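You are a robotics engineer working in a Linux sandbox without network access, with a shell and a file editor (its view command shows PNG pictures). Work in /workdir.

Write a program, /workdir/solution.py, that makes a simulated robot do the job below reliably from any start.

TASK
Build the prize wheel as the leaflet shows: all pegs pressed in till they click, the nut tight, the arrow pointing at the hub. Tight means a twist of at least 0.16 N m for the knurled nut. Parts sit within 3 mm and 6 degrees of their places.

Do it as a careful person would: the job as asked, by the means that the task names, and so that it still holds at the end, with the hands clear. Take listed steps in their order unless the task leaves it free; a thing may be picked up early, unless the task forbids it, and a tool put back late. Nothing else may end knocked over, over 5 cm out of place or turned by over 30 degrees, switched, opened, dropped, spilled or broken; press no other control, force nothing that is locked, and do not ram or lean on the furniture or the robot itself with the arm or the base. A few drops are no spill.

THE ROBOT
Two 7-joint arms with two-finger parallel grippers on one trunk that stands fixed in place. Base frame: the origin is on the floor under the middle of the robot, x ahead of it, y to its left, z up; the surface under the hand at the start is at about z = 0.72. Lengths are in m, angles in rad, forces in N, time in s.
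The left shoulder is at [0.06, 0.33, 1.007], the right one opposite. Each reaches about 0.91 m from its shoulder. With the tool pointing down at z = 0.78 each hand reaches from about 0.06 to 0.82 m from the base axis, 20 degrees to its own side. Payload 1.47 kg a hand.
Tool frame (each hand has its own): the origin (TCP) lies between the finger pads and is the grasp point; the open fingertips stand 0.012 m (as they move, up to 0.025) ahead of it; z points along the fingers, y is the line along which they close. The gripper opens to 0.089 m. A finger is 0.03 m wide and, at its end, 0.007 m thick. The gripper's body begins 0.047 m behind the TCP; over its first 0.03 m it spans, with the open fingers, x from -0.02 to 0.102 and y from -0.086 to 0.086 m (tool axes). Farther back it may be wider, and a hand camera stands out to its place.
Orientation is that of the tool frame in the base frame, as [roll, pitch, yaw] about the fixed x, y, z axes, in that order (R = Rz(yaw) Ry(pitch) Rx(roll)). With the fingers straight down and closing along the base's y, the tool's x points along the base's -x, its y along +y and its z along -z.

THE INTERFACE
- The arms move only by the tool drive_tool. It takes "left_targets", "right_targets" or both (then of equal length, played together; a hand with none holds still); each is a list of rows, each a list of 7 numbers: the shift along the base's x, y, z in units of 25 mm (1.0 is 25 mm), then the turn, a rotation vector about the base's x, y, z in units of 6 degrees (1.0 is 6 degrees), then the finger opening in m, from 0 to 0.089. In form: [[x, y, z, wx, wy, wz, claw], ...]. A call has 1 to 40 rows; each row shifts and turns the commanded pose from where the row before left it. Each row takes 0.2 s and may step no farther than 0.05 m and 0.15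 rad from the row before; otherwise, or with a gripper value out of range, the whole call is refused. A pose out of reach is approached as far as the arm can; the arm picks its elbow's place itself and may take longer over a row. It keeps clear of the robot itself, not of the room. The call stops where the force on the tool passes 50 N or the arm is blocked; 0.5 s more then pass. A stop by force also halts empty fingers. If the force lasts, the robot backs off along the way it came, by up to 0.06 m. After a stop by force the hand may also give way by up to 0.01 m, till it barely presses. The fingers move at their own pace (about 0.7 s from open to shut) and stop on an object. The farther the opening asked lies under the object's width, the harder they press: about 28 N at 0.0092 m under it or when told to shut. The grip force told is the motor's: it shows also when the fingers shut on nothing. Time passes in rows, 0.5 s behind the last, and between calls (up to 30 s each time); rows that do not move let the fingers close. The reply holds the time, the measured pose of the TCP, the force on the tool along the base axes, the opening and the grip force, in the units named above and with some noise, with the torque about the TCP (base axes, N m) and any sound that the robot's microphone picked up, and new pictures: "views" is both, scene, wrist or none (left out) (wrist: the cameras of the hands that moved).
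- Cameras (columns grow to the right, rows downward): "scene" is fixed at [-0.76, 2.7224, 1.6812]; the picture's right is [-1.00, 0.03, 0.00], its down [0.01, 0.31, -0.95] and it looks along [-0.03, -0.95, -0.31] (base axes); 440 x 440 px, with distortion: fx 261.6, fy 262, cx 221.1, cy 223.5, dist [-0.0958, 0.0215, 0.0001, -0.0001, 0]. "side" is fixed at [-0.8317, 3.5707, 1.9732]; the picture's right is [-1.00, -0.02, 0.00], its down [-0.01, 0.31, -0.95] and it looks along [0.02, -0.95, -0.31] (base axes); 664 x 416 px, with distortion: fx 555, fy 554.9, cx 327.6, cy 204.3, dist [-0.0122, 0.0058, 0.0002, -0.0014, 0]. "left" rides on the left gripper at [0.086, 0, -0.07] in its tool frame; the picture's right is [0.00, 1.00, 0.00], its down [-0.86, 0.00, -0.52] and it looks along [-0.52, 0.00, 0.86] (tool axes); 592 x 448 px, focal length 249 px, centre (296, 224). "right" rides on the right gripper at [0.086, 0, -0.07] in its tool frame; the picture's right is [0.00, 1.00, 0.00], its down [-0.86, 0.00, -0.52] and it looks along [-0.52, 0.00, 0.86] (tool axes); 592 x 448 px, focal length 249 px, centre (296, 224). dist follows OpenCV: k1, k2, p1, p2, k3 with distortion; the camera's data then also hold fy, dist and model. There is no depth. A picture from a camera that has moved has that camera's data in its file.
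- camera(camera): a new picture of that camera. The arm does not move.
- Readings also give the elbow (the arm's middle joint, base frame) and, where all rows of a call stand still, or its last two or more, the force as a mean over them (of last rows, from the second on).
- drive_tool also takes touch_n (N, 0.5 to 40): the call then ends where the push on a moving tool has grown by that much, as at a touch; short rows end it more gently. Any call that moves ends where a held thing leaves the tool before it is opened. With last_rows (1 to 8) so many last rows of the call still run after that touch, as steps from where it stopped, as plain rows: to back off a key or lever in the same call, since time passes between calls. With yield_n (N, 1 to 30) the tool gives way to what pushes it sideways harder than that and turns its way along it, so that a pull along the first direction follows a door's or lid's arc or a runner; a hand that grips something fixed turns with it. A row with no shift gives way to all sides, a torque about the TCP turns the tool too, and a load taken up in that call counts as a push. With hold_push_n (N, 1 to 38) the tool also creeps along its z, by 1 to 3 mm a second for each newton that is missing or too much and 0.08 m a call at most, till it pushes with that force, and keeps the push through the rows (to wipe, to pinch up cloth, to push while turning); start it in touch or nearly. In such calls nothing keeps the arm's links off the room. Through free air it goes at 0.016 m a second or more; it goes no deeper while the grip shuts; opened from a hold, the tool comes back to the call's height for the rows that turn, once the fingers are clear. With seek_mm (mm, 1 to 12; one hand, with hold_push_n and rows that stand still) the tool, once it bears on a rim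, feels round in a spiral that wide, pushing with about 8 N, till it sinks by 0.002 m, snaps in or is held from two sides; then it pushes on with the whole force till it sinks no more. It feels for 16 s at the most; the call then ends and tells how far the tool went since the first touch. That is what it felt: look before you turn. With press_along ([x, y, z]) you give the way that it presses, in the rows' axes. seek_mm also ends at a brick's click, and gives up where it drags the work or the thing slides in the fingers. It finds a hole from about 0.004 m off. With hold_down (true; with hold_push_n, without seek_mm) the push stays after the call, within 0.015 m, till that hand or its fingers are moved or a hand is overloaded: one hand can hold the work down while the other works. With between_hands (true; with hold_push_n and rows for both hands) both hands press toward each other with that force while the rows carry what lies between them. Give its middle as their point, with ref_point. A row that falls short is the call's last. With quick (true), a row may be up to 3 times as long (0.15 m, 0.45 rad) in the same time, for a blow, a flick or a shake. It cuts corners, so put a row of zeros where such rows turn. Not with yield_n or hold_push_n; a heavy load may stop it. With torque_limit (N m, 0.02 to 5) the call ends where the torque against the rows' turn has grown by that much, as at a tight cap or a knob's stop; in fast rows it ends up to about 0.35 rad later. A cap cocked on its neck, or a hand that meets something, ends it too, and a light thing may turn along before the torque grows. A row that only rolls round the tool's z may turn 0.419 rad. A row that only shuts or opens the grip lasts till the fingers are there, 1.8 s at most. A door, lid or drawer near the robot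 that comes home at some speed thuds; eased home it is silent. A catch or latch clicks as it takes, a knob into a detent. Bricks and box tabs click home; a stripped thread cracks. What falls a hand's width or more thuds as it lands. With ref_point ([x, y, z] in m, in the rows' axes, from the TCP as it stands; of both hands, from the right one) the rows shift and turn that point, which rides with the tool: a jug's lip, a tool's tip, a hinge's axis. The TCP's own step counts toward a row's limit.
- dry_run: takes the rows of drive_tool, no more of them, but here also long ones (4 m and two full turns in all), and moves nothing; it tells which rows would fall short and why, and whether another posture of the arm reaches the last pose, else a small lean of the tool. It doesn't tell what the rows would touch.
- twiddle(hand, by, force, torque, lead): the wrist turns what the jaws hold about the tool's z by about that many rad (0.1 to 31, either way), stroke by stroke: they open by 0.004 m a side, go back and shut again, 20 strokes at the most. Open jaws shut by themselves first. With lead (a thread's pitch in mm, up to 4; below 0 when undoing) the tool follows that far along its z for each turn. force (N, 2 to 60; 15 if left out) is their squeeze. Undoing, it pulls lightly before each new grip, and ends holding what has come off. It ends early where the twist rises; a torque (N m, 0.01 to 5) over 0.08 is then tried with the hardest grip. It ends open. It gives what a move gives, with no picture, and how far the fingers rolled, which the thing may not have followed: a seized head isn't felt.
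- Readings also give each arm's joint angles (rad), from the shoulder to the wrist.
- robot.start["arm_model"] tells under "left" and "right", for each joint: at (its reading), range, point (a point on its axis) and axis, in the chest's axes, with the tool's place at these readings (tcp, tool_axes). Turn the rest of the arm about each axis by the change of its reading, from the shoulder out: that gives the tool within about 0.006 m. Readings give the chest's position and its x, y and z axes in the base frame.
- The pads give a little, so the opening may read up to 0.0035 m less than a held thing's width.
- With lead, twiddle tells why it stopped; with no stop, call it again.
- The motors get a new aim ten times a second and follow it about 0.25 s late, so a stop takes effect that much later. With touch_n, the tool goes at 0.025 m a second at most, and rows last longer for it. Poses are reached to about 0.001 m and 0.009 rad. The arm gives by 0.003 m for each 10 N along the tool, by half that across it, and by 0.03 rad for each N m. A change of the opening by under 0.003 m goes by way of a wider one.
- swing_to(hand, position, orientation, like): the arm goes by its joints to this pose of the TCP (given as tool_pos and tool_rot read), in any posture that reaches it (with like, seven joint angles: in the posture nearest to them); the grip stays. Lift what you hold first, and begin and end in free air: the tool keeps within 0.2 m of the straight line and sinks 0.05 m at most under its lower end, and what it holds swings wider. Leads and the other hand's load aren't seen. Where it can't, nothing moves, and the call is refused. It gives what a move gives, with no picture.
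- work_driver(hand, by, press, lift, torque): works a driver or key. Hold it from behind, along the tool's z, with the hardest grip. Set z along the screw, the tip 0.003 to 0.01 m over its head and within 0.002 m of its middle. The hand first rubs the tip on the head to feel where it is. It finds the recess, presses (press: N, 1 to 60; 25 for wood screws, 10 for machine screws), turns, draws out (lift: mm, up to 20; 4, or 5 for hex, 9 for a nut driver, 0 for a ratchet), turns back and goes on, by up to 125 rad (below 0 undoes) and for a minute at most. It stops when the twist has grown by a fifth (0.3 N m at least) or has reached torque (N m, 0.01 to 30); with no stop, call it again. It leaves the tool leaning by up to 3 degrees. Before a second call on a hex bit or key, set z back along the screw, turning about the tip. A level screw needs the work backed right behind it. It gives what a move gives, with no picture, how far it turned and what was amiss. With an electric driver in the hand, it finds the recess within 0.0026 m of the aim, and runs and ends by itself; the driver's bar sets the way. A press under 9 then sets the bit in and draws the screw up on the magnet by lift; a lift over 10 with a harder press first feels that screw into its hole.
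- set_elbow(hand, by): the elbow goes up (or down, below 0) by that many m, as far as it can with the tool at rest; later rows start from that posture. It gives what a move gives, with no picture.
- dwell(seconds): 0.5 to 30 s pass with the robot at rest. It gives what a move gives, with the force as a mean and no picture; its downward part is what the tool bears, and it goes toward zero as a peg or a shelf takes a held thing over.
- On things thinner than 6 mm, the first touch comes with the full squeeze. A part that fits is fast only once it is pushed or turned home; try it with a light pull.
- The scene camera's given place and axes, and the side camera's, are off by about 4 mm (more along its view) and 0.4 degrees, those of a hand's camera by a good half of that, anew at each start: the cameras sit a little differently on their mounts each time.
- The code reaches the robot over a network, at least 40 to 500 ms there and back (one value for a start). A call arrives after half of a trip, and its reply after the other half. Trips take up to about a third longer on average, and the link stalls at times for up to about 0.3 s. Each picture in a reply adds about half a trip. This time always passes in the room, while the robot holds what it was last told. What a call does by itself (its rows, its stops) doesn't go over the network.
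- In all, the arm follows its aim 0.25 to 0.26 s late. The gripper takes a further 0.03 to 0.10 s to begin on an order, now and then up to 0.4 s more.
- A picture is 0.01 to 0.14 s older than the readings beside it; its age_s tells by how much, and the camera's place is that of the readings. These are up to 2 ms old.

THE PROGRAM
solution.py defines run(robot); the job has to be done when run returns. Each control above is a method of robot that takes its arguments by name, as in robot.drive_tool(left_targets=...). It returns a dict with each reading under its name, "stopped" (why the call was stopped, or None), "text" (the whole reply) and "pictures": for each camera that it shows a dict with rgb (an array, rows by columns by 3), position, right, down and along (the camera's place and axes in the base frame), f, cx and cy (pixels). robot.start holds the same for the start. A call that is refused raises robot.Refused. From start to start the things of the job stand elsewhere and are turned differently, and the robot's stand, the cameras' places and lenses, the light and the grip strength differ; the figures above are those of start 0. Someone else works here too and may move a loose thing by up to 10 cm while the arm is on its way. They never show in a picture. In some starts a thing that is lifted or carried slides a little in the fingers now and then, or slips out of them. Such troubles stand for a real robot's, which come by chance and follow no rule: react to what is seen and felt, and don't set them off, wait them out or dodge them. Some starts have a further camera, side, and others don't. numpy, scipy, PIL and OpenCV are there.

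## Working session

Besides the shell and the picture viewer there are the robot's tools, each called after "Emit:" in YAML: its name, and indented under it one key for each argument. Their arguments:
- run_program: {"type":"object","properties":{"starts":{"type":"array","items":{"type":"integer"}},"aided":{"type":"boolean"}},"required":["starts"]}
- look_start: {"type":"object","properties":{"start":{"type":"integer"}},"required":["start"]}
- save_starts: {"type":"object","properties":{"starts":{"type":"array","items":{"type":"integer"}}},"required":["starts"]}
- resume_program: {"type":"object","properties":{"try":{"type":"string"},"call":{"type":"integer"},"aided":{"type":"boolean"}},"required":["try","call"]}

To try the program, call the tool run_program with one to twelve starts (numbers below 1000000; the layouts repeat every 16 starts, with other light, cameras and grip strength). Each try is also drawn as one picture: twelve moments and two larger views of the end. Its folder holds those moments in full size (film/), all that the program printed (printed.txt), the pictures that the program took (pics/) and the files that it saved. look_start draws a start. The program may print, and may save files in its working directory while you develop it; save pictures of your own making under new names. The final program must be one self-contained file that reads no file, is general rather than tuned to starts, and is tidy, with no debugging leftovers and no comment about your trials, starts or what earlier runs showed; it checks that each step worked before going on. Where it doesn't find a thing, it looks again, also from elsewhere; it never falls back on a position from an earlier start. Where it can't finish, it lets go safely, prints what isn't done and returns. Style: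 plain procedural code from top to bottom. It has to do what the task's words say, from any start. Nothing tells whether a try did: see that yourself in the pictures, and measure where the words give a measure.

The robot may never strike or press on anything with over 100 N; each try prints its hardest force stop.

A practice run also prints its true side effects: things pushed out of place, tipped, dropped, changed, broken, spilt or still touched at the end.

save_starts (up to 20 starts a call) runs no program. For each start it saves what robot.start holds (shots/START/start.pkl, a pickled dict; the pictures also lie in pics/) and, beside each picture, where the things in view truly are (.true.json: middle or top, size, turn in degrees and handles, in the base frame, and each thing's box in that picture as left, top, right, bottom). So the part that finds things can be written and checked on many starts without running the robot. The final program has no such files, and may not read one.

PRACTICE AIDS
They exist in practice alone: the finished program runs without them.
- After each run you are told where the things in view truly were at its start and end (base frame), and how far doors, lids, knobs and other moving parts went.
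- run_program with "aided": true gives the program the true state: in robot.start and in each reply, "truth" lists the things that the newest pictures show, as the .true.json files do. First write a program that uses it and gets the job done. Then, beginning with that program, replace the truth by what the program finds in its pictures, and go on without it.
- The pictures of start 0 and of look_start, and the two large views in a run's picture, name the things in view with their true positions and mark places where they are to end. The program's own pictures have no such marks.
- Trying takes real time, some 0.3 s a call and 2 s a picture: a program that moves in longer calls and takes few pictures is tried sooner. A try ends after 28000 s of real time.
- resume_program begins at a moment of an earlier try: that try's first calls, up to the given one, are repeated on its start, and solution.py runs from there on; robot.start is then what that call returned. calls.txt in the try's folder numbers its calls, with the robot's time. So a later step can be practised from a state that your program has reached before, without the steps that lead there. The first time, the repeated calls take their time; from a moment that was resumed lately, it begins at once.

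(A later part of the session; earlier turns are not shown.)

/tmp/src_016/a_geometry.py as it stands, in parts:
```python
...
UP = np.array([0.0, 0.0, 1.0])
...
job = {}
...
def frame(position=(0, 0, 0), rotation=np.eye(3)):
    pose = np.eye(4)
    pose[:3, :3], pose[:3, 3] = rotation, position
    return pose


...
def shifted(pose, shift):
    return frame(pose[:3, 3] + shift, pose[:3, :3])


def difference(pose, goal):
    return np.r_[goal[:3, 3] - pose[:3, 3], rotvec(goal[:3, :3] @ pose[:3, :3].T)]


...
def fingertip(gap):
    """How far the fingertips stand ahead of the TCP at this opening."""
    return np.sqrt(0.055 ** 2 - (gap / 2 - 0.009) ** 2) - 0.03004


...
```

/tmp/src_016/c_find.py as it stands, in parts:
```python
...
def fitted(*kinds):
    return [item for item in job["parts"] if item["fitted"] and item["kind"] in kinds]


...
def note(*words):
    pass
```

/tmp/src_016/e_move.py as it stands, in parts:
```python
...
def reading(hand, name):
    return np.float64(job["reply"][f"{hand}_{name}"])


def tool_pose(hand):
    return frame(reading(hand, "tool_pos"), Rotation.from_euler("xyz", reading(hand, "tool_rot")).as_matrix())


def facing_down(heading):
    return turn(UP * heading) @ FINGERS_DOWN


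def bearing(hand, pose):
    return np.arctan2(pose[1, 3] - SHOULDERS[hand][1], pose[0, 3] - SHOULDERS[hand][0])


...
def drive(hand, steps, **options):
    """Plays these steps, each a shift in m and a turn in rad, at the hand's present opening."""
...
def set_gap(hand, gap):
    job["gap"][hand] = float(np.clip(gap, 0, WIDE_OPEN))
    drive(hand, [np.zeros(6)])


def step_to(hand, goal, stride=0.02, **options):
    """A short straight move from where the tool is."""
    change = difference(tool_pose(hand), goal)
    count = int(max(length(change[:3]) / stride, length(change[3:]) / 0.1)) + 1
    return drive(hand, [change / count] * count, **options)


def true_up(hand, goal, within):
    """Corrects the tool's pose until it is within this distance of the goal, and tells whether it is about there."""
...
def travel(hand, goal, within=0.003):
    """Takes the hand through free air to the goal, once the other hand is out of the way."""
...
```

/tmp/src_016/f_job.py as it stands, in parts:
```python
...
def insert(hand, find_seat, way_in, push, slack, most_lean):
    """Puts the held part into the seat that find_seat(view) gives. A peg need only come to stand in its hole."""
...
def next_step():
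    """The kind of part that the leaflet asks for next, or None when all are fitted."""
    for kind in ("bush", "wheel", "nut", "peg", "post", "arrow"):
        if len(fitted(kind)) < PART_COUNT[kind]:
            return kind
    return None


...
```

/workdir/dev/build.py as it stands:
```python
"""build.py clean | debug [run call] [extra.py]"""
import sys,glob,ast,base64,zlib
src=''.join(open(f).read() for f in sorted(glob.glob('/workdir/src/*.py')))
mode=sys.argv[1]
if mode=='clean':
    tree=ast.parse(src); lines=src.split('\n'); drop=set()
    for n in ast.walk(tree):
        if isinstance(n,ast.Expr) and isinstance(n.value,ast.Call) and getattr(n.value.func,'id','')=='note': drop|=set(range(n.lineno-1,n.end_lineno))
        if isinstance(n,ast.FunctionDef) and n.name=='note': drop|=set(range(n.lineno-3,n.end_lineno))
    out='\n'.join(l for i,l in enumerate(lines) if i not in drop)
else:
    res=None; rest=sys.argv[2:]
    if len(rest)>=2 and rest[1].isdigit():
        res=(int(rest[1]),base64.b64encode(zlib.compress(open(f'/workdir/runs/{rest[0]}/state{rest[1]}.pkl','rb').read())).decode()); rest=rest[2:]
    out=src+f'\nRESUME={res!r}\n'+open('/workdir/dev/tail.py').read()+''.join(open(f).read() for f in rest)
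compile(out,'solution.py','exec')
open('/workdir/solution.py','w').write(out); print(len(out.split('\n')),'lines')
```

View /tmp/last016.png

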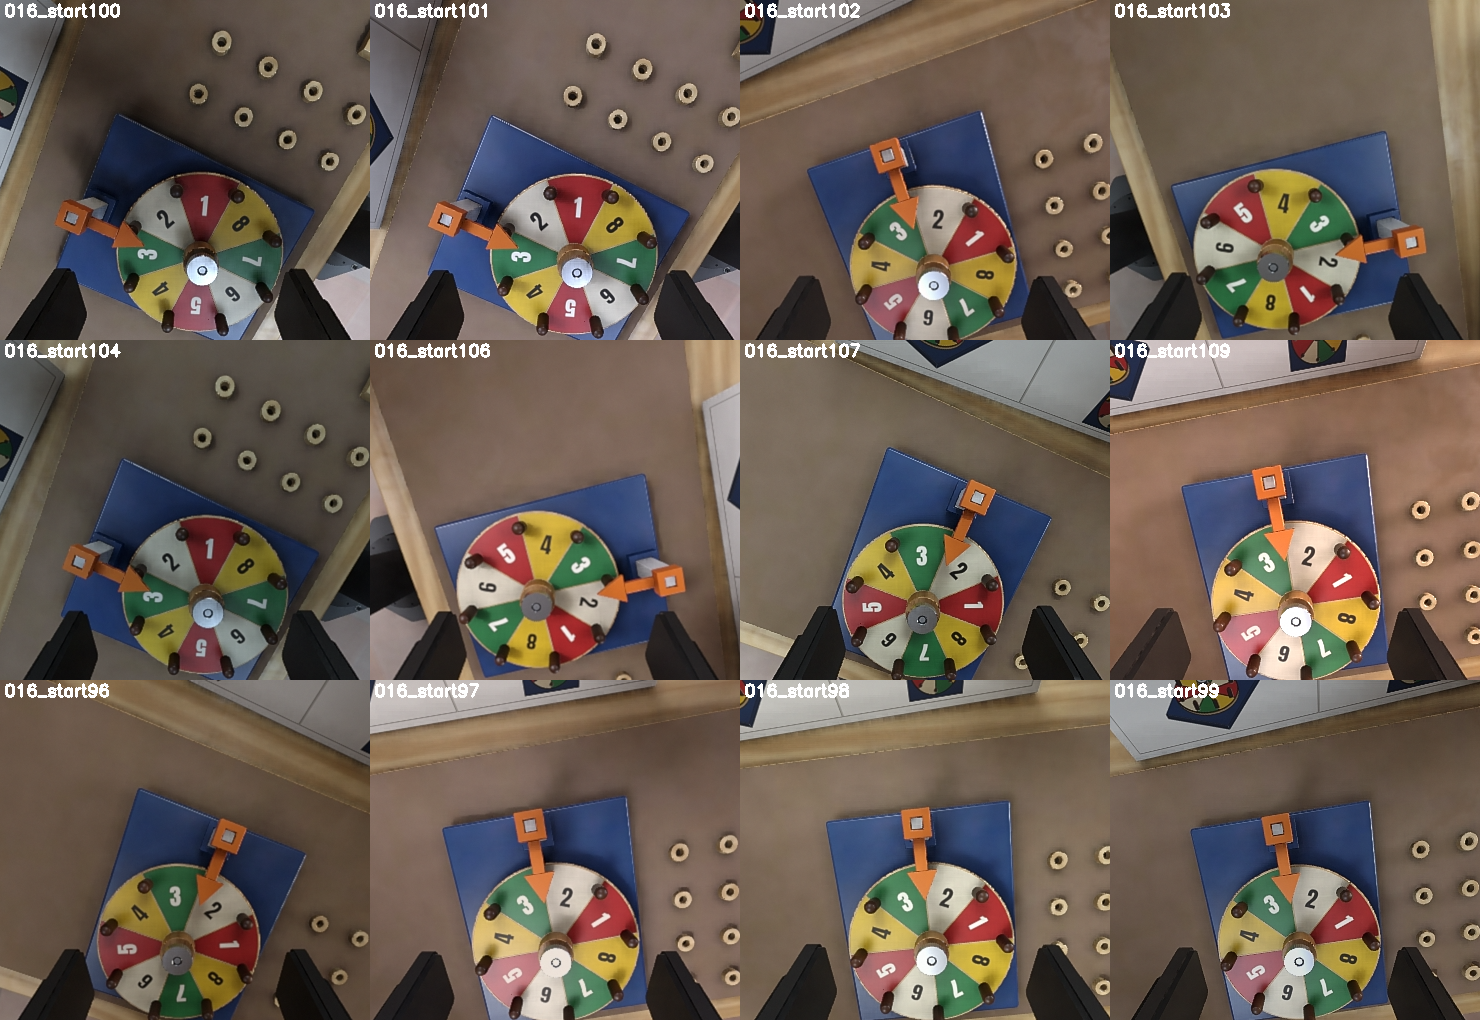

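```bash
cd /workdir && grep -il crack runs/01[0-9]_*/log.txt; grep -ho "'sound[^}]*\|heard[^'\"]*" runs/015_*/log.txt | sort | uniq -c | sort -rn | head; grep -h -A3 '^stroke' runs/015_start5/log.txt | tail -8 | cut -c1-420
cat > dev/drops.py <<'EOF'


# ---- dev: let go in mid-carry
MAX_SETBACKS, MAX_TIME = 22, 2300
_dropped, _dice, _ask = {}, None, ask
CHANCE = {"peg": 0.2, "bush": 0.6, "wheel": 0.6, "nut": 0.7, "post": 0.9, "arrow": 0.9}


def ask(control, **arguments):
    global _dice
    if _dice is None:
        _dice = np.random.default_rng(int(abs(np.sum(job["robot"].start["right_joint angles"])) * 1e3 + np.asarray(job["robot"].start["pictures"]["right"]["rgb"]).sum()))
    item, key = job["held"], f"{job['hand']}_targets"
    if control == "drive_tool" and item and len(arguments.get(key, [])) >= 9 and "touch_n" not in arguments and "hold_push_n" not in arguments:
        kind = item["kind"]
        if _dropped.get(kind, 0) < (2 if kind == "peg" else 1) and _dice.random() < CHANCE[kind]:
            _dropped[kind] = _dropped.get(kind, 0) + 1
            rows = arguments[key]
            k = int(_dice.integers(2, len(rows) - 2))
            note("FORCED DROP", kind, k, len(rows))
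            opened = [row[:6] + [job["width"] + 0.012] for row in rows[k:k + 3]]
            _ask(control, **dict(arguments, **{key: rows[:k] + opened}))
            return _ask(control, **dict(arguments, **{key: [[0.0] * 6 + [rows[0][6]]]}))
    return _ask(control, **arguments)
EOF
cat > dev/nuttest.py <<'EOF'


# ---- dev: measure the twist at which the fitted nut turns on
_build = build


def build():
    _build()
    if next_step() is None:
        nut, hand = fitted("nut")[0], job["hand"]
        place = frame(nut["pose"][:3, 3] + UP * (fingertip(0.0294) - 0.004), facing_down(bearing(hand, nut["pose"])))
        job["gap"][hand] = 0.042
        travel(hand, shifted(place, 0.04 * UP))
        step_to(hand, place, 0.01)
        true_up(hand, place, 0.001)
        set_gap(hand, 0.0)
        drive(hand, [np.zeros(6)] * 3)
        rest, start = reading(hand, "wrist_torque")[2], tool_pose(hand)
        for _ in range(14):
            drive(hand, [np.r_[0, 0, 0, 0, 0, -0.012]] + [np.zeros(6)] * 3)
            truth = job["robot"].camera(camera=hand).get("truth") or []
            note("NUT", round(np.degrees(difference(start, tool_pose(hand))[5]), 1), round(reading(hand, "wrist_torque")[2] - rest, 3),
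                 [t["yaw"] for t in truth if "nut" in t["name"]], [t["yaw"] for t in truth if "base" in t["name"]])
        set_gap(hand, 0.042)
        step_to(hand, shifted(place, 0.04 * UP))
EOF
python dev/build.py debug dev/drops.py dev/nuttest.py; dev/py -c "import sys; sys.path.insert(0,'/workdir'); import solution"
```

```text
     96 heard
  #125 222.6 drive l 1  [0.5644 0.1398 0.8244] [ 180.    -0.2 -148.9] F [0.3, -0.1, -0.3] g 0.038 0.1 
  #126 225.8 drive l 12 {'quick': True} [0.565  0.1408 0.8262] [-180.     0.1  109.4] F [0.0, -0.1, -0.6] g 0.038 0.0 
  #127 227.4 drive l 1  [0.5645 0.1406 0.8262] [-179.8    0.1  109.3] F [-2.7, 0.5, 0.8] g 0.0297 16.1 
--
stroke 8 stopped in row 6 (left hand): the torque grew by the amount asked; the commanded pose is now the measured one
  #129 240.3 twidd l 0 {'by': 6, 'lead': 1.25, 'torque': 0.25} [0.5648 0.1401 0.8262] [-179.8   -0.1    6.4] F [-0.3, 0.0, -0.3] g 0.0443 0.0 {'stopped': 'the twist at the wrist rose to the torque asked for', 'fingers rolled': 0.017, 'strokes': 2}
twiddle the twist at the wrist rose to the torque asked for
  #130 241.3 drive l 1  [0.5648 0.1401 0.8262] [-179.8   -0.1    6.4] F [0.0, 0.6, 0.0] g 0.0564 0.0 
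2092 lines
```

Emit:
run_program:
  starts: [112,113,114,115,117,118,121,123,124,126,127,99]
  aided: true

```text
start 112: the program ran to its end; ended at 1013 s after 678 calls; force stops 0; side effects: none; picture: runs/017_start112/film.png
truly, at the start (base frame, m): brass bush middle [0.717, 0.23, 0.738], turned -161.0 degrees; numbered wheel middle [0.514, 0.363, 0.748], turned -132.0 degrees; pointer post middle [0.49, -0.19, 0.769], turned -90.0 degrees; arrow pointer middle [0.672, -0.307, 0.736], turned -117.0 degrees; wheel peg middle [0.416, -0.011, 0.738], turned -13.0 degrees; wheel peg middle [0.53, -0.065, 0.75], turned -90.0 degrees; wheel peg middle [0.605, -0.062, 0.75], turned -141.0 degrees; wheel peg middle [0.665, -0.069, 0.75], turned 2.0 degrees; wheel peg middle [0.412, -0.144, 0.738], turned 75.0 degrees; wheel peg middle [0.547, -0.086, 0.739], turned -58.0 degrees; wheel peg middle [0.565, -0.152, 0.75], turned -157.0 degrees; wheel peg middle [0.677, -0.098, 0.75], turned 105.0 degrees; knurled nut middle [0.623, -0.181, 0.739], turned -8.0 degrees; prize wheel base middle [0.588, 0.09, 0.771], turned -90.0 degrees; brown job board middle [0.61, 0.09, 0.732], turned -90.0 degrees
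truly, at the end (base frame, m): brass bush middle [0.564, 0.089, 0.758], turned -171.0 degrees; numbered wheel middle [0.564, 0.089, 0.78], turned -90.0 degrees; pointer post middle [0.686, 0.09, 0.789], turned -90.0 degrees; arrow pointer middle [0.659, 0.09, 0.821], turned -91.0 degrees; wheel peg middle [0.563, 0.165, 0.783], turned -23.0 degrees; wheel peg middle [0.617, 0.143, 0.784], turned -95.0 degrees; wheel peg middle [0.618, 0.036, 0.784], turned -136.0 degrees; wheel peg middle [0.488, 0.089, 0.784], turned -10.0 degrees; wheel peg middle [0.64, 0.09, 0.783], turned 83.0 degrees; wheel peg middle [0.511, 0.035, 0.784], turned -76.0 degrees; wheel peg middle [0.564, 0.014, 0.784], turned -150.0 degrees; wheel peg middle [0.51, 0.143, 0.784], turned 105.0 degrees; knurled nut middle [0.564, 0.089, 0.805], turned 2.0 degrees
truly, parts that move: brown mailer left outer wall turns from 90 (shut) to 0 (open) degrees: -0 at the start, -0 to -0 on the way, -0 at the end
bush fitted
wheel fitted
nut fitted
peg fitted
peg fitted
peg fitted
peg fitted
peg fitted
peg fitted
peg fitted
peg fitted
Setback: the fingers are empty
post fitted
Setback: the fingers met something beside the arrow
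Setback: the fingers met something beside the arrow
Setback: the fingers are empty
arrow fitted
The prize wheel is built.

start 113: the program ran to its end; ended at 2566 s after 852 calls; force stops 0; side effects: none; picture: runs/017_start113/film.png
truly, at the start (base frame, m): brass bush middle [0.756, 0.228, 0.738], turned 21.0 degrees; numbered wheel middle [0.55, 0.275, 0.748], turned -90.0 degrees; pointer post middle [0.49, -0.24, 0.769], turned -90.0 degrees; arrow pointer middle [0.671, -0.226, 0.739], turned 124.0 degrees; wheel peg middle [0.442, -0.09, 0.75], turned -76.0 degrees; wheel peg middle [0.53, -0.115, 0.75], turned -90.0 degrees; wheel peg middle [0.603, -0.094, 0.75], turned 70.0 degrees; wheel peg middle [0.685, -0.106, 0.75], turned 39.0 degrees; wheel peg middle [0.479, -0.144, 0.75], turned -90.0 degrees; wheel peg middle [0.581, -0.197, 0.75], turned 75.0 degrees; wheel peg middle [0.606, -0.159, 0.75], turned 144.0 degrees; wheel peg middle [0.64, -0.17, 0.75], turned -90.0 degrees; knurled nut middle [0.534, -0.255, 0.739], turned -147.0 degrees; prize wheel base middle [0.588, 0.04, 0.771], turned -90.0 degrees; brown job board middle [0.61, 0.04, 0.732], turned -90.0 degrees
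truly, at the end (base frame, m): numbered wheel middle [0.564, 0.039, 0.78], turned -89.0 degrees; pointer post middle [0.477, 0.191, 0.769], turned -30.0 degrees; arrow pointer middle [0.671, -0.226, 0.739], turned 124.0 degrees; wheel peg middle [0.509, 0.091, 0.784], turned -79.0 degrees; wheel peg middle [0.511, -0.016, 0.784], turned 80.0 degrees; wheel peg middle [0.64, 0.04, 0.784], turned 79.0 degrees; wheel peg middle [0.566, -0.037, 0.784], turned 39.0 degrees; wheel peg middle [0.616, 0.093, 0.784], turned -94.0 degrees; wheel peg middle [0.619, -0.014, 0.784], turned 73.0 degrees; wheel peg middle [0.562, 0.114, 0.784], turned 149.0 degrees; wheel peg middle [0.488, 0.037, 0.784], turned -95.0 degrees; knurled nut middle [0.564, 0.039, 0.805], turned -165.0 degrees; brown mailer left front ear middle [0.556, 0.596, 0.521], turned to -0.0 degrees (shut 90.0, open 0.0); scrap tray middle [0.635, -0.315, 0.546], turned -90.0 degrees; brown mailer front wall middle [0.555, 0.475, 0.521], turned to 0.0 degrees (shut 90.0, open 0.0)
truly, parts that move: brown mailer front wall turns from 90 (shut) to 0 (open) degrees: 0 at the start, 0 to 0 on the way, 0 at the end; brown mailer left front ear turns from 90 (shut) to 0 (open) degrees: -0 at the start, -0 to -0 on the way, -0 at the end; brown mailer left outer wall turns from 90 (shut) to 0 (open) degrees: -0 at the start, -0 to -0 on the way, -0 at the end
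bush fitted
Setback: the fingers are empty
wheel fitted
Setback: the fingers are empty
nut fitted
peg fitted
peg fitted
peg fitted
peg fitted
peg fitted
peg fitted
peg fitted
peg fitted
Setback: the fingers are empty
Setback: the post isn't where it was
Setback: no post is to be seen
Setback: no post is to be seen
Setback: no post is to be seen
Setback: no post is to be seen
debug stop

start 114: the program ran to its end; ended at 2552 s after 832 calls; force stops 0; side effects: spinner peg on the floor; picture: runs/017_start114/film.png
truly, at the start (base frame, m): brass bush middle [0.683, 0.373, 0.738], turned -33.0 degrees; numbered wheel middle [0.513, 0.349, 0.748], turned -77.0 degrees; pointer post middle [0.49, -0.19, 0.769], turned -90.0 degrees; arrow pointer middle [0.666, -0.284, 0.743], turned -166.0 degrees; wheel peg middle [0.473, -0.05, 0.75], turned 134.0 degrees; wheel peg middle [0.547, -0.089, 0.75], turned -64.0 degrees; wheel peg middle [0.585, -0.065, 0.75], turned -90.0 degrees; wheel peg middle [0.629, -0.084, 0.75], turned 47.0 degrees; wheel peg middle [0.463, -0.133, 0.75], turned 6.0 degrees; wheel peg middle [0.508, -0.126, 0.75], turned -85.0 degrees; wheel peg middle [0.585, -0.12, 0.75], turned -90.0 degrees; wheel peg middle [0.693, -0.136, 0.75], turned 81.0 degrees; knurled nut middle [0.555, -0.173, 0.739], turned 155.0 degrees; prize wheel base middle [0.588, 0.09, 0.771], turned -90.0 degrees; brown job board middle [0.61, 0.09, 0.732], turned -90.0 degrees
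truly, at the end (base frame, m): brass bush middle [0.565, 0.09, 0.758], turned -32.0 degrees; numbered wheel middle [0.565, 0.09, 0.78], turned -89.0 degrees; pointer post middle [0.49, -0.19, 0.769], turned -90.0 degrees; arrow pointer middle [0.667, -0.285, 0.742], turned -168.0 degrees; wheel peg middle [0.489, 0.089, 0.783], turned 76.0 degrees; wheel peg middle [0.618, 0.144, 0.783], turned -62.0 degrees; wheel peg middle [0.566, 0.014, 0.784], turned -95.0 degrees; wheel peg middle [0.512, 0.036, 0.784], turned 43.0 degrees; wheel peg middle [0.641, 0.091, 0.784], turned 8.0 degrees; wheel peg middle [0.564, 0.166, 0.784], turned -76.0 degrees; wheel peg middle [0.619, 0.037, 0.784], turned -87.0 degrees; wheel peg middle [0.326, 0.157, 0.007], turned 179.0 degrees; knurled nut middle [0.565, 0.09, 0.805], turned 171.0 degrees; brown mailer front wall middle [0.555, 0.525, 0.521], turned to 0.0 degrees (shut 90.0, open 0.0)
truly, parts that move: brown mailer front wall turns from 90 (shut) to 0 (open) degrees: 0 at the start, 0 to 0 on the way, 0 at the end; brown mailer left outer wall turns from 90 (shut) to 0 (open) degrees: -0 at the start, -0 to -0 on the way, -0 at the end
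bush fitted
Setback: the fingers are empty
wheel fitted
Setback: the fingers are empty
nut fitted
peg fitted
peg fitted
peg fitted
Setback: the fingers are empty
peg fitted
peg fitted
Setback: the fingers are empty
peg fitted
Setback: the fingers are empty
peg fitted
Setback: no peg is to be seen
Setback: no peg is to be seen
Setback: no peg is to be seen
debug stop

start 115: the program did not end by itself; ended at 889 s after 375 calls; force stops 0; side effects: none; picture: runs/017_start115/film.png
truly, at the start (base frame, m): brass bush middle [0.675, 0.286, 0.738], turned 89.0 degrees; numbered wheel middle [0.525, 0.275, 0.748], turned 170.0 degrees; pointer post middle [0.49, -0.24, 0.769], turned -90.0 degrees; arrow pointer middle [0.719, -0.114, 0.739], turned -16.0 degrees; wheel peg middle [0.416, -0.082, 0.738], turned 36.0 degrees; wheel peg middle [0.517, -0.084, 0.75], turned 106.0 degrees; wheel peg middle [0.572, -0.085, 0.75], turned 154.0 degrees; wheel peg middle [0.623, -0.098, 0.75], turned -179.0 degrees; wheel peg middle [0.43, -0.17, 0.738], turned -111.0 degrees; wheel peg middle [0.53, -0.17, 0.75], turned -90.0 degrees; wheel peg middle [0.555, -0.143, 0.75], turned 9.0 degrees; wheel peg middle [0.67, -0.135, 0.75], turned 65.0 degrees; knurled nut middle [0.53, -0.243, 0.739], turned -166.0 degrees; prize wheel base middle [0.587, 0.04, 0.771], turned -90.0 degrees; brown job board middle [0.61, 0.04, 0.732], turned -90.0 degrees; scrap tray middle [0.635, -0.315, 0.546], turned -90.0 degrees
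truly, at the end (base frame, m): numbered wheel middle [0.565, 0.04, 0.78], turned -92.0 degrees; pointer post middle [0.49, -0.24, 0.769], turned -90.0 degrees; arrow pointer middle [0.719, -0.114, 0.739], turned -16.0 degrees; prize wheel base middle [0.588, 0.04, 0.771], turned -90.0 degrees; brown job board middle [0.61, 0.04, 0.732], turned -90.0 degrees; brown mailer front wall middle [0.555, 0.475, 0.521], turned to 0.0 degrees (shut 90.0, open 0.0)
truly, parts that move: brown mailer front wall turns from 90 (shut) to 0 (open) degrees: 0 at the start, 0 to 0 on the way, 0 at the end; brown mailer left front ear turns from 90 (shut) to 0 (open) degrees: -0 at the start, -0 to -0 on the way, -0 at the end; brown mailer left outer wall turns from 90 (shut) to 0 (open) degrees: -0 at the start, -0 to -0 on the way, -0 at the end
bush fitted
wheel fitted
Setback: the fingers are empty
nut fitted
peg fitted
peg fitted
peg fitted
peg fitted
Setback: the fingers are empty
peg fitted
Setback: the fingers are empty

start 117: the program ran to its end; ended at 889 s after 557 calls; force stops 0; side effects: none; picture: runs/017_start117/film.png
truly, at the start (base frame, m): brass bush middle [0.694, 0.275, 0.738], turned 93.0 degrees; numbered wheel middle [0.498, 0.404, 0.748], turned -167.0 degrees; pointer post middle [0.49, -0.14, 0.769], turned -90.0 degrees; arrow pointer middle [0.656, -0.215, 0.739], turned 33.0 degrees; wheel peg middle [0.415, 0.038, 0.738], turned -165.0 degrees; wheel peg middle [0.548, -0.028, 0.75], turned 87.0 degrees; wheel peg middle [0.585, -0.015, 0.75], turned -90.0 degrees; wheel peg middle [0.688, -0.038, 0.75], turned 38.0 degrees; wheel peg middle [0.421, -0.081, 0.726], turned -88.0 degrees; wheel peg middle [0.549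, -0.09, 0.75], turned -126.0 degrees; wheel peg middle [0.598, -0.082, 0.75], turned -68.0 degrees; wheel peg middle [0.628, -0.1, 0.75], turned -75.0 degrees; knurled nut middle [0.57, -0.14, 0.739], turned -90.0 degrees; prize wheel base middle [0.588, 0.14, 0.771], turned -90.0 degrees; brown job board middle [0.61, 0.14, 0.732], turned -90.0 degrees
truly, at the end (base frame, m): numbered wheel middle [0.565, 0.14, 0.78], turned -90.0 degrees; pointer post middle [0.687, 0.14, 0.789], turned 0.0 degrees; arrow pointer middle [0.66, 0.14, 0.821], turned -91.0 degrees; wheel peg middle [0.619, 0.194, 0.783], turned -174.0 degrees; wheel peg middle [0.619, 0.086, 0.784], turned 89.0 degrees; wheel peg middle [0.512, 0.086, 0.784], turned -64.0 degrees; wheel peg middle [0.511, 0.193, 0.783], turned 36.0 degrees; wheel peg middle [0.565, 0.215, 0.784], turned 167.0 degrees; wheel peg middle [0.641, 0.14, 0.784], turned -128.0 degrees; wheel peg middle [0.565, 0.064, 0.784], turned -70.0 degrees; wheel peg middle [0.489, 0.139, 0.785], turned -105.0 degrees; knurled nut middle [0.565, 0.14, 0.805], turned -84.0 degrees; brown mailer front wall middle [0.555, 0.575, 0.521], turned to 0.0 degrees (shut 90.0, open 0.0); brown mailer right front ear middle [0.556, 0.453, 0.521], turned to -0.0 degrees (shut 90.0, open 0.0)
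truly, parts that move: brown mailer right front ear turns from 90 (shut) to 0 (open) degrees: -0 at the start, -0 to -0 on the way, -0 at the end; brown mailer right outer wall turns from 90 (shut) to 0 (open) degrees: -0 at the start, -0 to -0 on the way, -0 at the end; brown mailer front wall turns from 90 (shut) to 0 (open) degrees: 0 at the start, 0 to 0 on the way, 0 at the end
bush fitted
wheel fitted
nut fitted
peg fitted
peg fitted
peg fitted
peg fitted
Setback: the fingers are empty
peg fitted
peg fitted
peg fitted
peg fitted
Setback: the fingers are empty
post fitted
Setback: the fingers are empty
arrow fitted
The prize wheel is built.

start 118: the program ran to its end; ended at 918 s after 639 calls; force stops 0; side effects: none; picture: runs/017_start118/film.png
truly, at the start (base frame, m): brass bush middle [0.676, 0.088, 0.738], turned 35.0 degrees; numbered wheel middle [0.55, 0.175, 0.748], turned -90.0 degrees; pointer post middle [0.49, -0.34, 0.769], turned -90.0 degrees; arrow pointer middle [0.611, -0.392, 0.739], turned -164.0 degrees; wheel peg middle [0.418, -0.229, 0.738], turned 114.0 degrees; wheel peg middle [0.555, -0.191, 0.75], turned -134.0 degrees; wheel peg middle [0.586, -0.185, 0.75], turned -5.0 degrees; wheel peg middle [0.669, -0.228, 0.75], turned 27.0 degrees; wheel peg middle [0.515, -0.285, 0.75], turned -123.0 degrees; wheel peg middle [0.542, -0.257, 0.75], turned 89.0 degrees; wheel peg middle [0.603, -0.29, 0.75], turned -2.0 degrees; wheel peg middle [0.658, -0.266, 0.75], turned 11.0 degrees; knurled nut middle [0.546, -0.337, 0.739], turned -48.0 degrees; prize wheel base middle [0.587, -0.06, 0.771], turned -90.0 degrees; brown job board middle [0.61, -0.06, 0.732], turned -90.0 degrees
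truly, at the end (base frame, m): brass bush middle [0.565, -0.06, 0.758], turned 38.0 degrees; numbered wheel middle [0.565, -0.06, 0.78], turned -91.0 degrees; pointer post middle [0.687, -0.06, 0.789], turned -90.0 degrees; arrow pointer middle [0.66, -0.06, 0.821], turned -91.0 degrees; wheel peg middle [0.566, 0.015, 0.784], turned 104.0 degrees; wheel peg middle [0.49, -0.059, 0.784], turned 147.0 degrees; wheel peg middle [0.513, -0.006, 0.784], turned -61.0 degrees; wheel peg middle [0.62, -0.008, 0.784], turned 20.0 degrees; wheel peg middle [0.564, -0.136, 0.784], turned -124.0 degrees; wheel peg middle [0.51, -0.113, 0.783], turned -141.0 degrees; wheel peg middle [0.641, -0.062, 0.784], turned -9.0 degrees; wheel peg middle [0.618, -0.115, 0.784], turned 7.0 degrees; knurled nut middle [0.565, -0.06, 0.805], turned -51.0 degrees
bush fitted
wheel fitted
nut fitted
peg fitted
peg fitted
Setback: the fingers are empty
Setback: the fingers are empty
peg fitted
peg fitted
peg fitted
peg fitted
Setback: no way to grasp the peg
Setback: no way to grasp the peg
peg fitted
Setback: no way to grasp the peg
peg fitted
post fitted
Setback: the fingers are empty
arrow fitted
The prize wheel is built.

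start 121: the program ran to its end; ended at 1275 s after 745 calls; force stops 0; side effects: none; picture: runs/017_start121/film.png
truly, at the start (base frame, m): brass bush middle [0.712, 0.238, 0.738], turned 104.0 degrees; numbered wheel middle [0.539, 0.325, 0.748], turned 11.0 degrees; pointer post middle [0.49, -0.24, 0.769], turned -90.0 degrees; arrow pointer middle [0.717, -0.303, 0.739], turned 6.0 degrees; wheel peg middle [0.469, -0.095, 0.75], turned -94.0 degrees; wheel peg middle [0.503, -0.112, 0.75], turned 160.0 degrees; wheel peg middle [0.56, -0.108, 0.75], turned -143.0 degrees; wheel peg middle [0.625, -0.141, 0.75], turned 132.0 degrees; wheel peg middle [0.442, -0.164, 0.75], turned 77.0 degrees; wheel peg middle [0.544, -0.227, 0.75], turned -65.0 degrees; wheel peg middle [0.585, -0.17, 0.75], turned -90.0 degrees; wheel peg middle [0.632, -0.195, 0.75], turned -30.0 degrees; knurled nut middle [0.544, -0.271, 0.739], turned 82.0 degrees; prize wheel base middle [0.588, 0.04, 0.771], turned -90.0 degrees; brown job board middle [0.61, 0.04, 0.732], turned -90.0 degrees
truly, at the end (base frame, m): numbered wheel middle [0.564, 0.04, 0.78], turned -90.0 degrees; pointer post middle [0.686, 0.039, 0.789], turned 90.0 degrees; arrow pointer middle [0.659, 0.04, 0.82], turned -90.0 degrees; wheel peg middle [0.618, 0.093, 0.784], turned -94.0 degrees; wheel peg middle [0.617, -0.014, 0.784], turned 159.0 degrees; wheel peg middle [0.64, 0.04, 0.783], turned -146.0 degrees; wheel peg middle [0.564, 0.116, 0.784], turned 131.0 degrees; wheel peg middle [0.488, 0.041, 0.784], turned 81.0 degrees; wheel peg middle [0.564, -0.036, 0.784], turned -60.0 degrees; wheel peg middle [0.51, -0.013, 0.784], turned -100.0 degrees; wheel peg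 middle [0.511, 0.094, 0.784], turned -35.0 degrees; knurled nut middle [0.564, 0.04, 0.805], turned 58.0 degrees; brown mailer front wall middle [0.555, 0.475, 0.521], turned to 0.0 degrees (shut 90.0, open 0.0)
truly, parts that move: brown mailer front wall turns from 90 (shut) to 0 (open) degrees: 0 at the start, 0 to 0 on the way, 0 at the end
bush fitted
Setback: the fingers are empty
Setback: the wheel isn't where it was
wheel fitted
Setback: the fingers are empty
nut fitted
peg fitted
peg fitted
peg fitted
peg fitted
Setback: the fingers are empty
peg fitted
peg fitted
peg fitted
peg fitted
Setback: the fingers are empty
Setback: the post isn't where it was
post fitted
Setback: the fingers are empty
arrow fitted
The prize wheel is built.

start 123: the program ran to its end; ended at 2646 s after 960 calls; force stops 0; side effects: none; picture: runs/017_start123/film.png
truly, at the start (base frame, m): brass bush middle [0.471, 0.062, 0.726], turned -145.0 degrees; numbered wheel middle [0.569, 0.339, 0.748], turned 93.0 degrees; pointer post middle [0.54, -0.19, 0.769], turned -90.0 degrees; arrow pointer middle [0.741, -0.079, 0.739], turned -26.0 degrees; wheel peg middle [0.525, -0.065, 0.75], turned -90.0 degrees; wheel peg middle [0.595, -0.05, 0.75], turned 127.0 degrees; wheel peg middle [0.635, -0.065, 0.75], turned -90.0 degrees; wheel peg middle [0.69, -0.065, 0.75], turned -90.0 degrees; wheel peg middle [0.542, -0.139, 0.75], turned 58.0 degrees; wheel peg middle [0.581, -0.148, 0.75], turned 89.0 degrees; wheel peg middle [0.67, -0.162, 0.75], turned 19.0 degrees; wheel peg middle [0.69, -0.12, 0.75], turned -90.0 degrees; knurled nut middle [0.62, -0.19, 0.739], turned -90.0 degrees; prize wheel base middle [0.638, 0.09, 0.771], turned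 -90.0 degrees; brown job board middle [0.66, 0.09, 0.732], turned -90.0 degrees
truly, at the end (base frame, m): numbered wheel middle [0.614, 0.089, 0.78], turned -90.0 degrees; pointer post middle [0.594, 0.239, 0.769], turned 91.0 degrees; arrow pointer middle [0.741, -0.079, 0.739], turned -26.0 degrees; wheel peg middle [0.69, 0.089, 0.784], turned -96.0 degrees; wheel peg middle [0.615, 0.013, 0.784], turned 128.0 degrees; wheel peg middle [0.614, 0.165, 0.784], turned 86.0 degrees; wheel peg middle [0.561, 0.035, 0.784], turned -81.0 degrees; wheel peg middle [0.668, 0.143, 0.785], turned 67.0 degrees; wheel peg middle [0.668, 0.036, 0.784], turned 85.0 degrees; wheel peg middle [0.56, 0.142, 0.784], turned 11.0 degrees; wheel peg middle [0.538, 0.089, 0.784], turned -95.0 degrees; knurled nut middle [0.614, 0.089, 0.805], turned -25.0 degrees; scrap tray middle [0.685, -0.265, 0.546], turned -90.0 degrees; brown mailer front wall middle [0.605, 0.525, 0.521], turned to 0.0 degrees (shut 90.0, open 0.0)
truly, parts that move: brown mailer front wall turns from 90 (shut) to 0 (open) degrees: 0 at the start, 0 to 0 on the way, 0 at the end
bush fitted
wheel fitted
Setback: the fingers are empty
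nut fitted
peg fitted
Setback: the fingers are empty
peg fitted
Setback: the fingers are empty
peg fitted
peg fitted
peg fitted
peg fitted
peg fitted
peg fitted
Setback: the fingers are empty
Setback: the post isn't where it was
Setback: the post isn't where it was
Setback: no post is to be seen
Setback: no post is to be seen
Setback: no post is to be seen
Setback: no post is to be seen
debug stop

start 124: the program ran to its end; ended at 2319 s after 733 calls; force stops 0; side effects: spinner peg on the floor; picture: runs/017_start124/film.png
truly, at the start (base frame, m): brass bush middle [0.748, 0.359, 0.738], turned 85.0 degrees; numbered wheel middle [0.508, 0.422, 0.748], turned 103.0 degrees; pointer post middle [0.49, -0.14, 0.769], turned -90.0 degrees; arrow pointer middle [0.707, -0.248, 0.739], turned 2.0 degrees; wheel peg middle [0.445, -0.035, 0.75], turned 153.0 degrees; wheel peg middle [0.53, -0.015, 0.75], turned -90.0 degrees; wheel peg middle [0.596, -0.041, 0.75], turned -145.0 degrees; wheel peg middle [0.617, -0.005, 0.75], turned 46.0 degrees; wheel peg middle [0.475, -0.07, 0.75], turned -90.0 degrees; wheel peg middle [0.53, -0.07, 0.75], turned -90.0 degrees; wheel peg middle [0.585, -0.07, 0.75], turned -90.0 degrees; wheel peg middle [0.64, -0.07, 0.75], turned -90.0 degrees; knurled nut middle [0.57, -0.14, 0.739], turned -90.0 degrees; prize wheel base middle [0.588, 0.14, 0.771], turned -90.0 degrees; brown job board middle [0.61, 0.14, 0.732], turned -90.0 degrees; prize wheel leaflet middle [0.925, 0.204, 0.853], turned -98.0 degrees
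truly, at the end (base frame, m): numbered wheel middle [0.565, 0.14, 0.78], turned -86.0 degrees; pointer post middle [0.49, -0.14, 0.769], turned -90.0 degrees; arrow pointer middle [0.707, -0.248, 0.739], turned 2.0 degrees; wheel peg middle [0.223, 0.19, 0.007], turned 89.0 degrees; wheel peg middle [0.56, 0.215, 0.784], turned -140.0 degrees; wheel peg middle [0.641, 0.145, 0.783], turned 49.0 degrees; wheel peg middle [0.571, 0.064, 0.784], turned -90.0 degrees; wheel peg middle [0.615, 0.197, 0.784], turned -94.0 degrees; wheel peg middle [0.623, 0.09, 0.784], turned -85.0 degrees; wheel peg middle [0.49, 0.134, 0.784], turned -93.0 degrees; knurled nut middle [0.565, 0.139, 0.805], turned -86.0 degrees; brown mailer front wall middle [0.555, 0.575, 0.521], turned to 0.0 degrees (shut 90.0, open 0.0); brown mailer left front ear middle [0.556, 0.696, 0.521], turned to -0.0 degrees (shut 90.0, open 0.0)
truly, parts that move: brown mailer front wall turns from 90 (shut) to 0 (open) degrees: 0 at the start, 0 to 0 on the way, 0 at the end; brown mailer left front ear turns from 90 (shut) to 0 (open) degrees: -0 at the start, -0 to -0 on the way, -0 at the end
Setback: the fingers are empty
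Setback: the bush isn't where it was
bush fitted
Setback: the fingers are empty
wheel fitted
Setback: the fingers are empty
nut fitted
peg fitted
peg fitted
peg fitted
peg fitted
peg fitted
Setback: the fingers are empty
peg fitted
Setback: the fingers are empty
peg fitted
Setback: no peg is to be seen
Setback: no peg is to be seen
debug stop

start 126: the program ran to its end; ended at 1671 s after 770 calls; force stops 0; side effects: none; picture: runs/017_start126/film.png
truly, at the start (base frame, m): brass bush middle [0.687, 0.228, 0.738], turned 83.0 degrees; numbered wheel middle [0.528, 0.285, 0.748], turned -35.0 degrees; pointer post middle [0.49, -0.24, 0.769], turned -90.0 degrees; arrow pointer middle [0.757, -0.304, 0.739], turned 112.0 degrees; wheel peg middle [0.422, -0.068, 0.738], turned -79.0 degrees; wheel peg middle [0.564, -0.117, 0.75], turned -116.0 degrees; wheel peg middle [0.598, -0.126, 0.75], turned 118.0 degrees; wheel peg middle [0.64, -0.115, 0.75], turned -90.0 degrees; wheel peg middle [0.451, -0.159, 0.75], turned 178.0 degrees; wheel peg middle [0.493, -0.208, 0.75], turned -172.0 degrees; wheel peg middle [0.612, -0.21, 0.75], turned 59.0 degrees; wheel peg middle [0.696, -0.163, 0.75], turned -69.0 degrees; knurled nut middle [0.57, -0.24, 0.739], turned -90.0 degrees; prize wheel base middle [0.588, 0.04, 0.771], turned -90.0 degrees; brown job board middle [0.61, 0.04, 0.732], turned -90.0 degrees
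truly, at the end (base frame, m): brass bush middle [0.562, 0.04, 0.758], turned 79.0 degrees; numbered wheel middle [0.561, 0.041, 0.78], turned -112.0 degrees; pointer post middle [0.49, -0.24, 0.769], turned -90.0 degrees; arrow pointer middle [0.757, -0.304, 0.739], turned 112.0 degrees; wheel peg middle [0.422, -0.068, 0.738], turned -79.0 degrees; wheel peg middle [0.498, -0.204, 0.739], turned 9.0 degrees; wheel peg middle [0.598, -0.126, 0.75], turned 118.0 degrees; wheel peg middle [0.64, -0.115, 0.75], turned -90.0 degrees; wheel peg middle [0.451, -0.159, 0.75], turned 178.0 degrees; wheel peg middle [0.467, -0.217, 0.739], turned 110.0 degrees; wheel peg middle [0.612, -0.21, 0.75], turned 59.0 degrees; wheel peg middle [0.696, -0.163, 0.75], turned -69.0 degrees; knurled nut middle [0.561, 0.04, 0.805], turned 78.0 degrees
bush fitted
wheel fitted
Setback: the fingers are empty
Setback: the nut won't go home
Setback: the nut won't go home
Setback: the nut isn't on the axle
Setback: the nut didn't come tight
Setback: the nut didn't come tight
Setback: the nut didn't come tight
Setback: the nut didn't come tight
Not fitted: 1 post, 1 arrow, 1 nut, 8 peg

start 127: the program ran to its end; ended at 1624 s after 684 calls; force stops 0; side effects: none; picture: runs/017_start127/film.png
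truly, at the start (base frame, m): brass bush middle [0.683, 0.238, 0.738], turned 129.0 degrees; numbered wheel middle [0.543, 0.307, 0.748], turned -97.0 degrees; pointer post middle [0.49, -0.24, 0.769], turned -90.0 degrees; arrow pointer middle [0.59, -0.335, 0.739], turned 42.0 degrees; wheel peg middle [0.512, -0.113, 0.75], turned 144.0 degrees; wheel peg middle [0.557, -0.128, 0.75], turned -173.0 degrees; wheel peg middle [0.601, -0.098, 0.75], turned 5.0 degrees; wheel peg middle [0.693, -0.114, 0.75], turned 75.0 degrees; wheel peg middle [0.473, -0.196, 0.75], turned -17.0 degrees; wheel peg middle [0.53, -0.17, 0.75], turned -90.0 degrees; wheel peg middle [0.601, -0.184, 0.75], turned 1.0 degrees; wheel peg middle [0.671, -0.202, 0.75], turned 158.0 degrees; knurled nut middle [0.618, -0.222, 0.739], turned 6.0 degrees; prize wheel base middle [0.588, 0.04, 0.771], turned -90.0 degrees; brown job board middle [0.61, 0.04, 0.732], turned -90.0 degrees
truly, at the end (base frame, m): brass bush middle [0.565, 0.04, 0.758], turned 144.0 degrees; numbered wheel middle [0.558, 0.127, 0.786], turned -92.0 degrees; pointer post middle [0.49, -0.24, 0.769], turned -90.0 degrees; arrow pointer middle [0.59, -0.335, 0.739], turned 42.0 degrees; wheel peg middle [0.512, -0.113, 0.75], turned 144.0 degrees; wheel peg middle [0.557, -0.128, 0.75], turned -173.0 degrees; wheel peg middle [0.601, -0.098, 0.75], turned 5.0 degrees; wheel peg middle [0.693, -0.114, 0.75], turned 75.0 degrees; wheel peg middle [0.473, -0.196, 0.75], turned -17.0 degrees; wheel peg middle [0.53, -0.17, 0.75], turned -90.0 degrees; wheel peg middle [0.601, -0.184, 0.75], turned 1.0 degrees; wheel peg middle [0.671, -0.202, 0.75], turned 158.0 degrees; knurled nut middle [0.618, -0.222, 0.739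], turned 6.0 degrees; brown mailer left front ear middle [0.556, 0.596, 0.521], turned to -0.0 degrees (shut 90.0, open 0.0); brown mailer front wall middle [0.555, 0.475, 0.521], turned to 0.0 degrees (shut 90.0, open 0.0)
truly, parts that move: brown mailer front wall turns from 90 (shut) to 0 (open) degrees: 0 at the start, 0 to 0 on the way, 0 at the end; brown mailer left front ear turns from 90 (shut) to 0 (open) degrees: -0 at the start, -0 to -0 on the way, -0 at the end; brown mailer left outer wall turns from 90 (shut) to 0 (open) degrees: -0 at the start, -0 to -0 on the way, -0 at the end
bush fitted
Setback: the fingers are empty
Setback: no wheel is to be seen
Setback: no wheel is to be seen
Setback: no wheel is to be seen
Setback: no wheel is to be seen
Setback: no wheel is to be seen
Setback: no wheel is to be seen
Setback: no wheel is to be seen
Not fitted: 1 wheel, 1 post, 1 arrow, 1 nut, 8 peg

start 99: the program ran to its end; ended at 2661 s after 774 calls; force stops 0; side effects: none; picture: runs/017_start99/film.png
truly, at the start (base frame, m): brass bush middle [0.675, 0.286, 0.738], turned 89.0 degrees; numbered wheel middle [0.525, 0.275, 0.748], turned 170.0 degrees; pointer post middle [0.49, -0.24, 0.769], turned -90.0 degrees; arrow pointer middle [0.719, -0.115, 0.739], turned -16.0 degrees; wheel peg middle [0.416, -0.082, 0.738], turned 36.0 degrees; wheel peg middle [0.517, -0.084, 0.75], turned 106.0 degrees; wheel peg middle [0.572, -0.085, 0.75], turned 154.0 degrees; wheel peg middle [0.623, -0.098, 0.75], turned -179.0 degrees; wheel peg middle [0.43, -0.17, 0.738], turned -111.0 degrees; wheel peg middle [0.53, -0.17, 0.75], turned -90.0 degrees; wheel peg middle [0.555, -0.143, 0.75], turned 9.0 degrees; wheel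 peg middle [0.67, -0.135, 0.75], turned 65.0 degrees; knurled nut middle [0.53, -0.243, 0.739], turned -166.0 degrees; prize wheel base middle [0.588, 0.04, 0.771], turned -90.0 degrees; brown job board middle [0.61, 0.04, 0.732], turned -90.0 degrees
truly, at the end (base frame, m): numbered wheel middle [0.565, 0.04, 0.78], turned -94.0 degrees; pointer post middle [0.49, -0.24, 0.769], turned -90.0 degrees; wheel peg middle [0.49, 0.045, 0.784], turned 37.0 degrees; wheel peg middle [0.571, 0.116, 0.784], turned 98.0 degrees; wheel peg middle [0.56, -0.036, 0.784], turned 151.0 degrees; wheel peg middle [0.108, -0.129, 0.052], turned -158.0 degrees; wheel peg middle [0.615, -0.017, 0.784], turned -94.0 degrees; wheel peg middle [0.516, 0.097, 0.784], turned 61.0 degrees; knurled nut middle [0.565, 0.04, 0.805], turned -161.0 degrees; brown mailer front wall middle [0.555, 0.475, 0.521], turned to 0.0 degrees (shut 90.0, open 0.0); brown mailer left front ear middle [0.556, 0.596, 0.521], turned to -0.0 degrees (shut 90.0, open 0.0); brown mailer right front ear middle [0.556, 0.353, 0.521], turned to -0.0 degrees (shut 90.0, open 0.0)
truly, parts that move: brown mailer right front ear turns from 90 (shut) to 0 (open) degrees: -0 at the start, -0 to -0 on the way, -0 at the end; brown mailer left front ear turns from 90 (shut) to 0 (open) degrees: -0 at the start, -0 to -0 on the way, -0 at the end; brown mailer front wall turns from 90 (shut) to 0 (open) degrees: 0 at the start, 0 to 0 on the way, 0 at the end
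bush fitted
Setback: the fingers are empty
wheel fitted
nut fitted
peg fitted
peg fitted
peg fitted
Setback: the fingers are empty
peg fitted
peg fitted
peg fitted
peg fitted
Setback: the fingers are empty
Setback: no peg is to be seen
Setback: no peg is to be seen
Setback: no peg is to be seen
Setback: no peg is to be seen
debug stop
```

```bash
cd /workdir/runs; for s in 112 117 118 121; do grep '^NUT' 017_start$s/log.txt | awk '{printf "(%s %s %s)", $2,$3,$4}'; echo; done; tail -5 017_start115/log.txt | cut -c1-200; tail -3 017_start115/printed.txt; for d in 017_*; do echo -n "$d: "; grep 'FORCED' $d/log.txt | awk '{printf " %s %s/%s;",$3,$4,$5}'; echo; done
```

```text
(-0.1 0.23 [2.0])(-0.8 0.22 [2.0])(-1.4 0.2 [2.0])(-2.2 0.21 [2.0])(-2.9 0.19 [2.0])(-3.8 0.2 [2.0])(-4.6 0.15 [2.0])(-5.3 0.16 [2.0])(-6.1 0.17 [2.0])(-6.6 0.16 [2.0])(-7.4 0.13 [2.0])(-8.1 0.12 [2.0])(-8.7 0.12 [2.0])(-9.5 0.09 [2.0])
(-0.3 0.22 [-84.0])(-0.9 0.24 [-84.0])(-1.5 0.22 [-84.0])(-2.5 0.27 [-84.0])(-3.3 0.19 [-84.0])(-4.0 0.2 [-84.0])(-4.7 0.2 [-84.0])(-5.5 0.22 [-84.0])(-5.9 0.19 [-84.0])(-6.6 0.19 [-84.0])(-7.4 0.16 [-84.0])(-8.2 0.17 [-84.0])(-9.0 0.13 [-84.0])(-9.5 0.14 [-84.0])
(-0.2 0.23 [-47.0])(-1.0 0.3 [-48.0])(-1.6 0.3 [-48.0])(-2.1 0.25 [-49.0])(-3.0 0.33 [-49.0])(-3.5 0.29 [-50.0])(-4.4 0.24 [-50.0])(-5.0 0.29 [-51.0])(-5.5 0.29 [-51.0])(-6.1 0.42 [-51.0])(-6.9 0.43 [-51.0])(-7.7 0.4 [-51.0])(-8.2 0.43 [-51.0])(-9.0 0.44 [-51.0])
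(-0.5 0.33 [58.0])(-1.1 0.24 [58.0])(-1.6 0.21 [58.0])(-2.6 0.23 [58.0])(-3.2 0.24 [58.0])(-4.0 0.22 [58.0])(-4.6 0.22 [58.0])(-5.2 0.22 [57.0])(-6.2 0.19 [57.0])(-6.9 0.23 [57.0])(-7.7 0.16 [57.0])(-8.1 0.18 [57.0])(-8.8 0.14 [57.0])(-9.7 0.19 [57.0])
seed peg [ 0.694 -0.066  0.738] 0.18 [ 0.7046 -0.0628  0.7389] 60
seed peg [ 0.508 -0.246  0.738] 0.22 [ 0.5088 -0.2548  0.7455] 102
seed peg [ 0.682 -0.066  0.738] 0.16 [ 0.696  -0.0624  0.7385] 106
seed peg [ 0.618 -0.066  0.738] 0.21 [ 0.6066 -0.0657  0.7389] 90
seed peg [ 0.658 -0.066  0.738] 0.16 [ 0.6533 -0.0632  0.7387] 92
Setback: the fingers are empty
peg fitted
Setback: the fingers are empty
017_start112:  post 9/18; arrow 6/18;
017_start113:  wheel 3/12; nut 8/14; post 6/18;
017_start114:  wheel 8/13; nut 10/13; peg 4/16; peg 14/18;
017_start115:  nut 3/14; peg 4/16; peg 12/15;
017_start117:  peg 2/15; post 12/18; arrow 11/24;
017_start118:  peg 5/13; peg 7/14; arrow 8/17;
017_start121:  wheel 3/19; nut 8/14; peg 12/17; post 7/18; arrow 13/21;
017_start123:  nut 6/14; peg 3/17; peg 3/12; post 11/22;
017_start124:  bush 6/14; nut 4/13; peg 11/15;
017_start126:  nut 9/13;
017_start127:  wheel 10/13;
017_start99:  wheel 2/20; peg 5/19; peg 7/33;
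```

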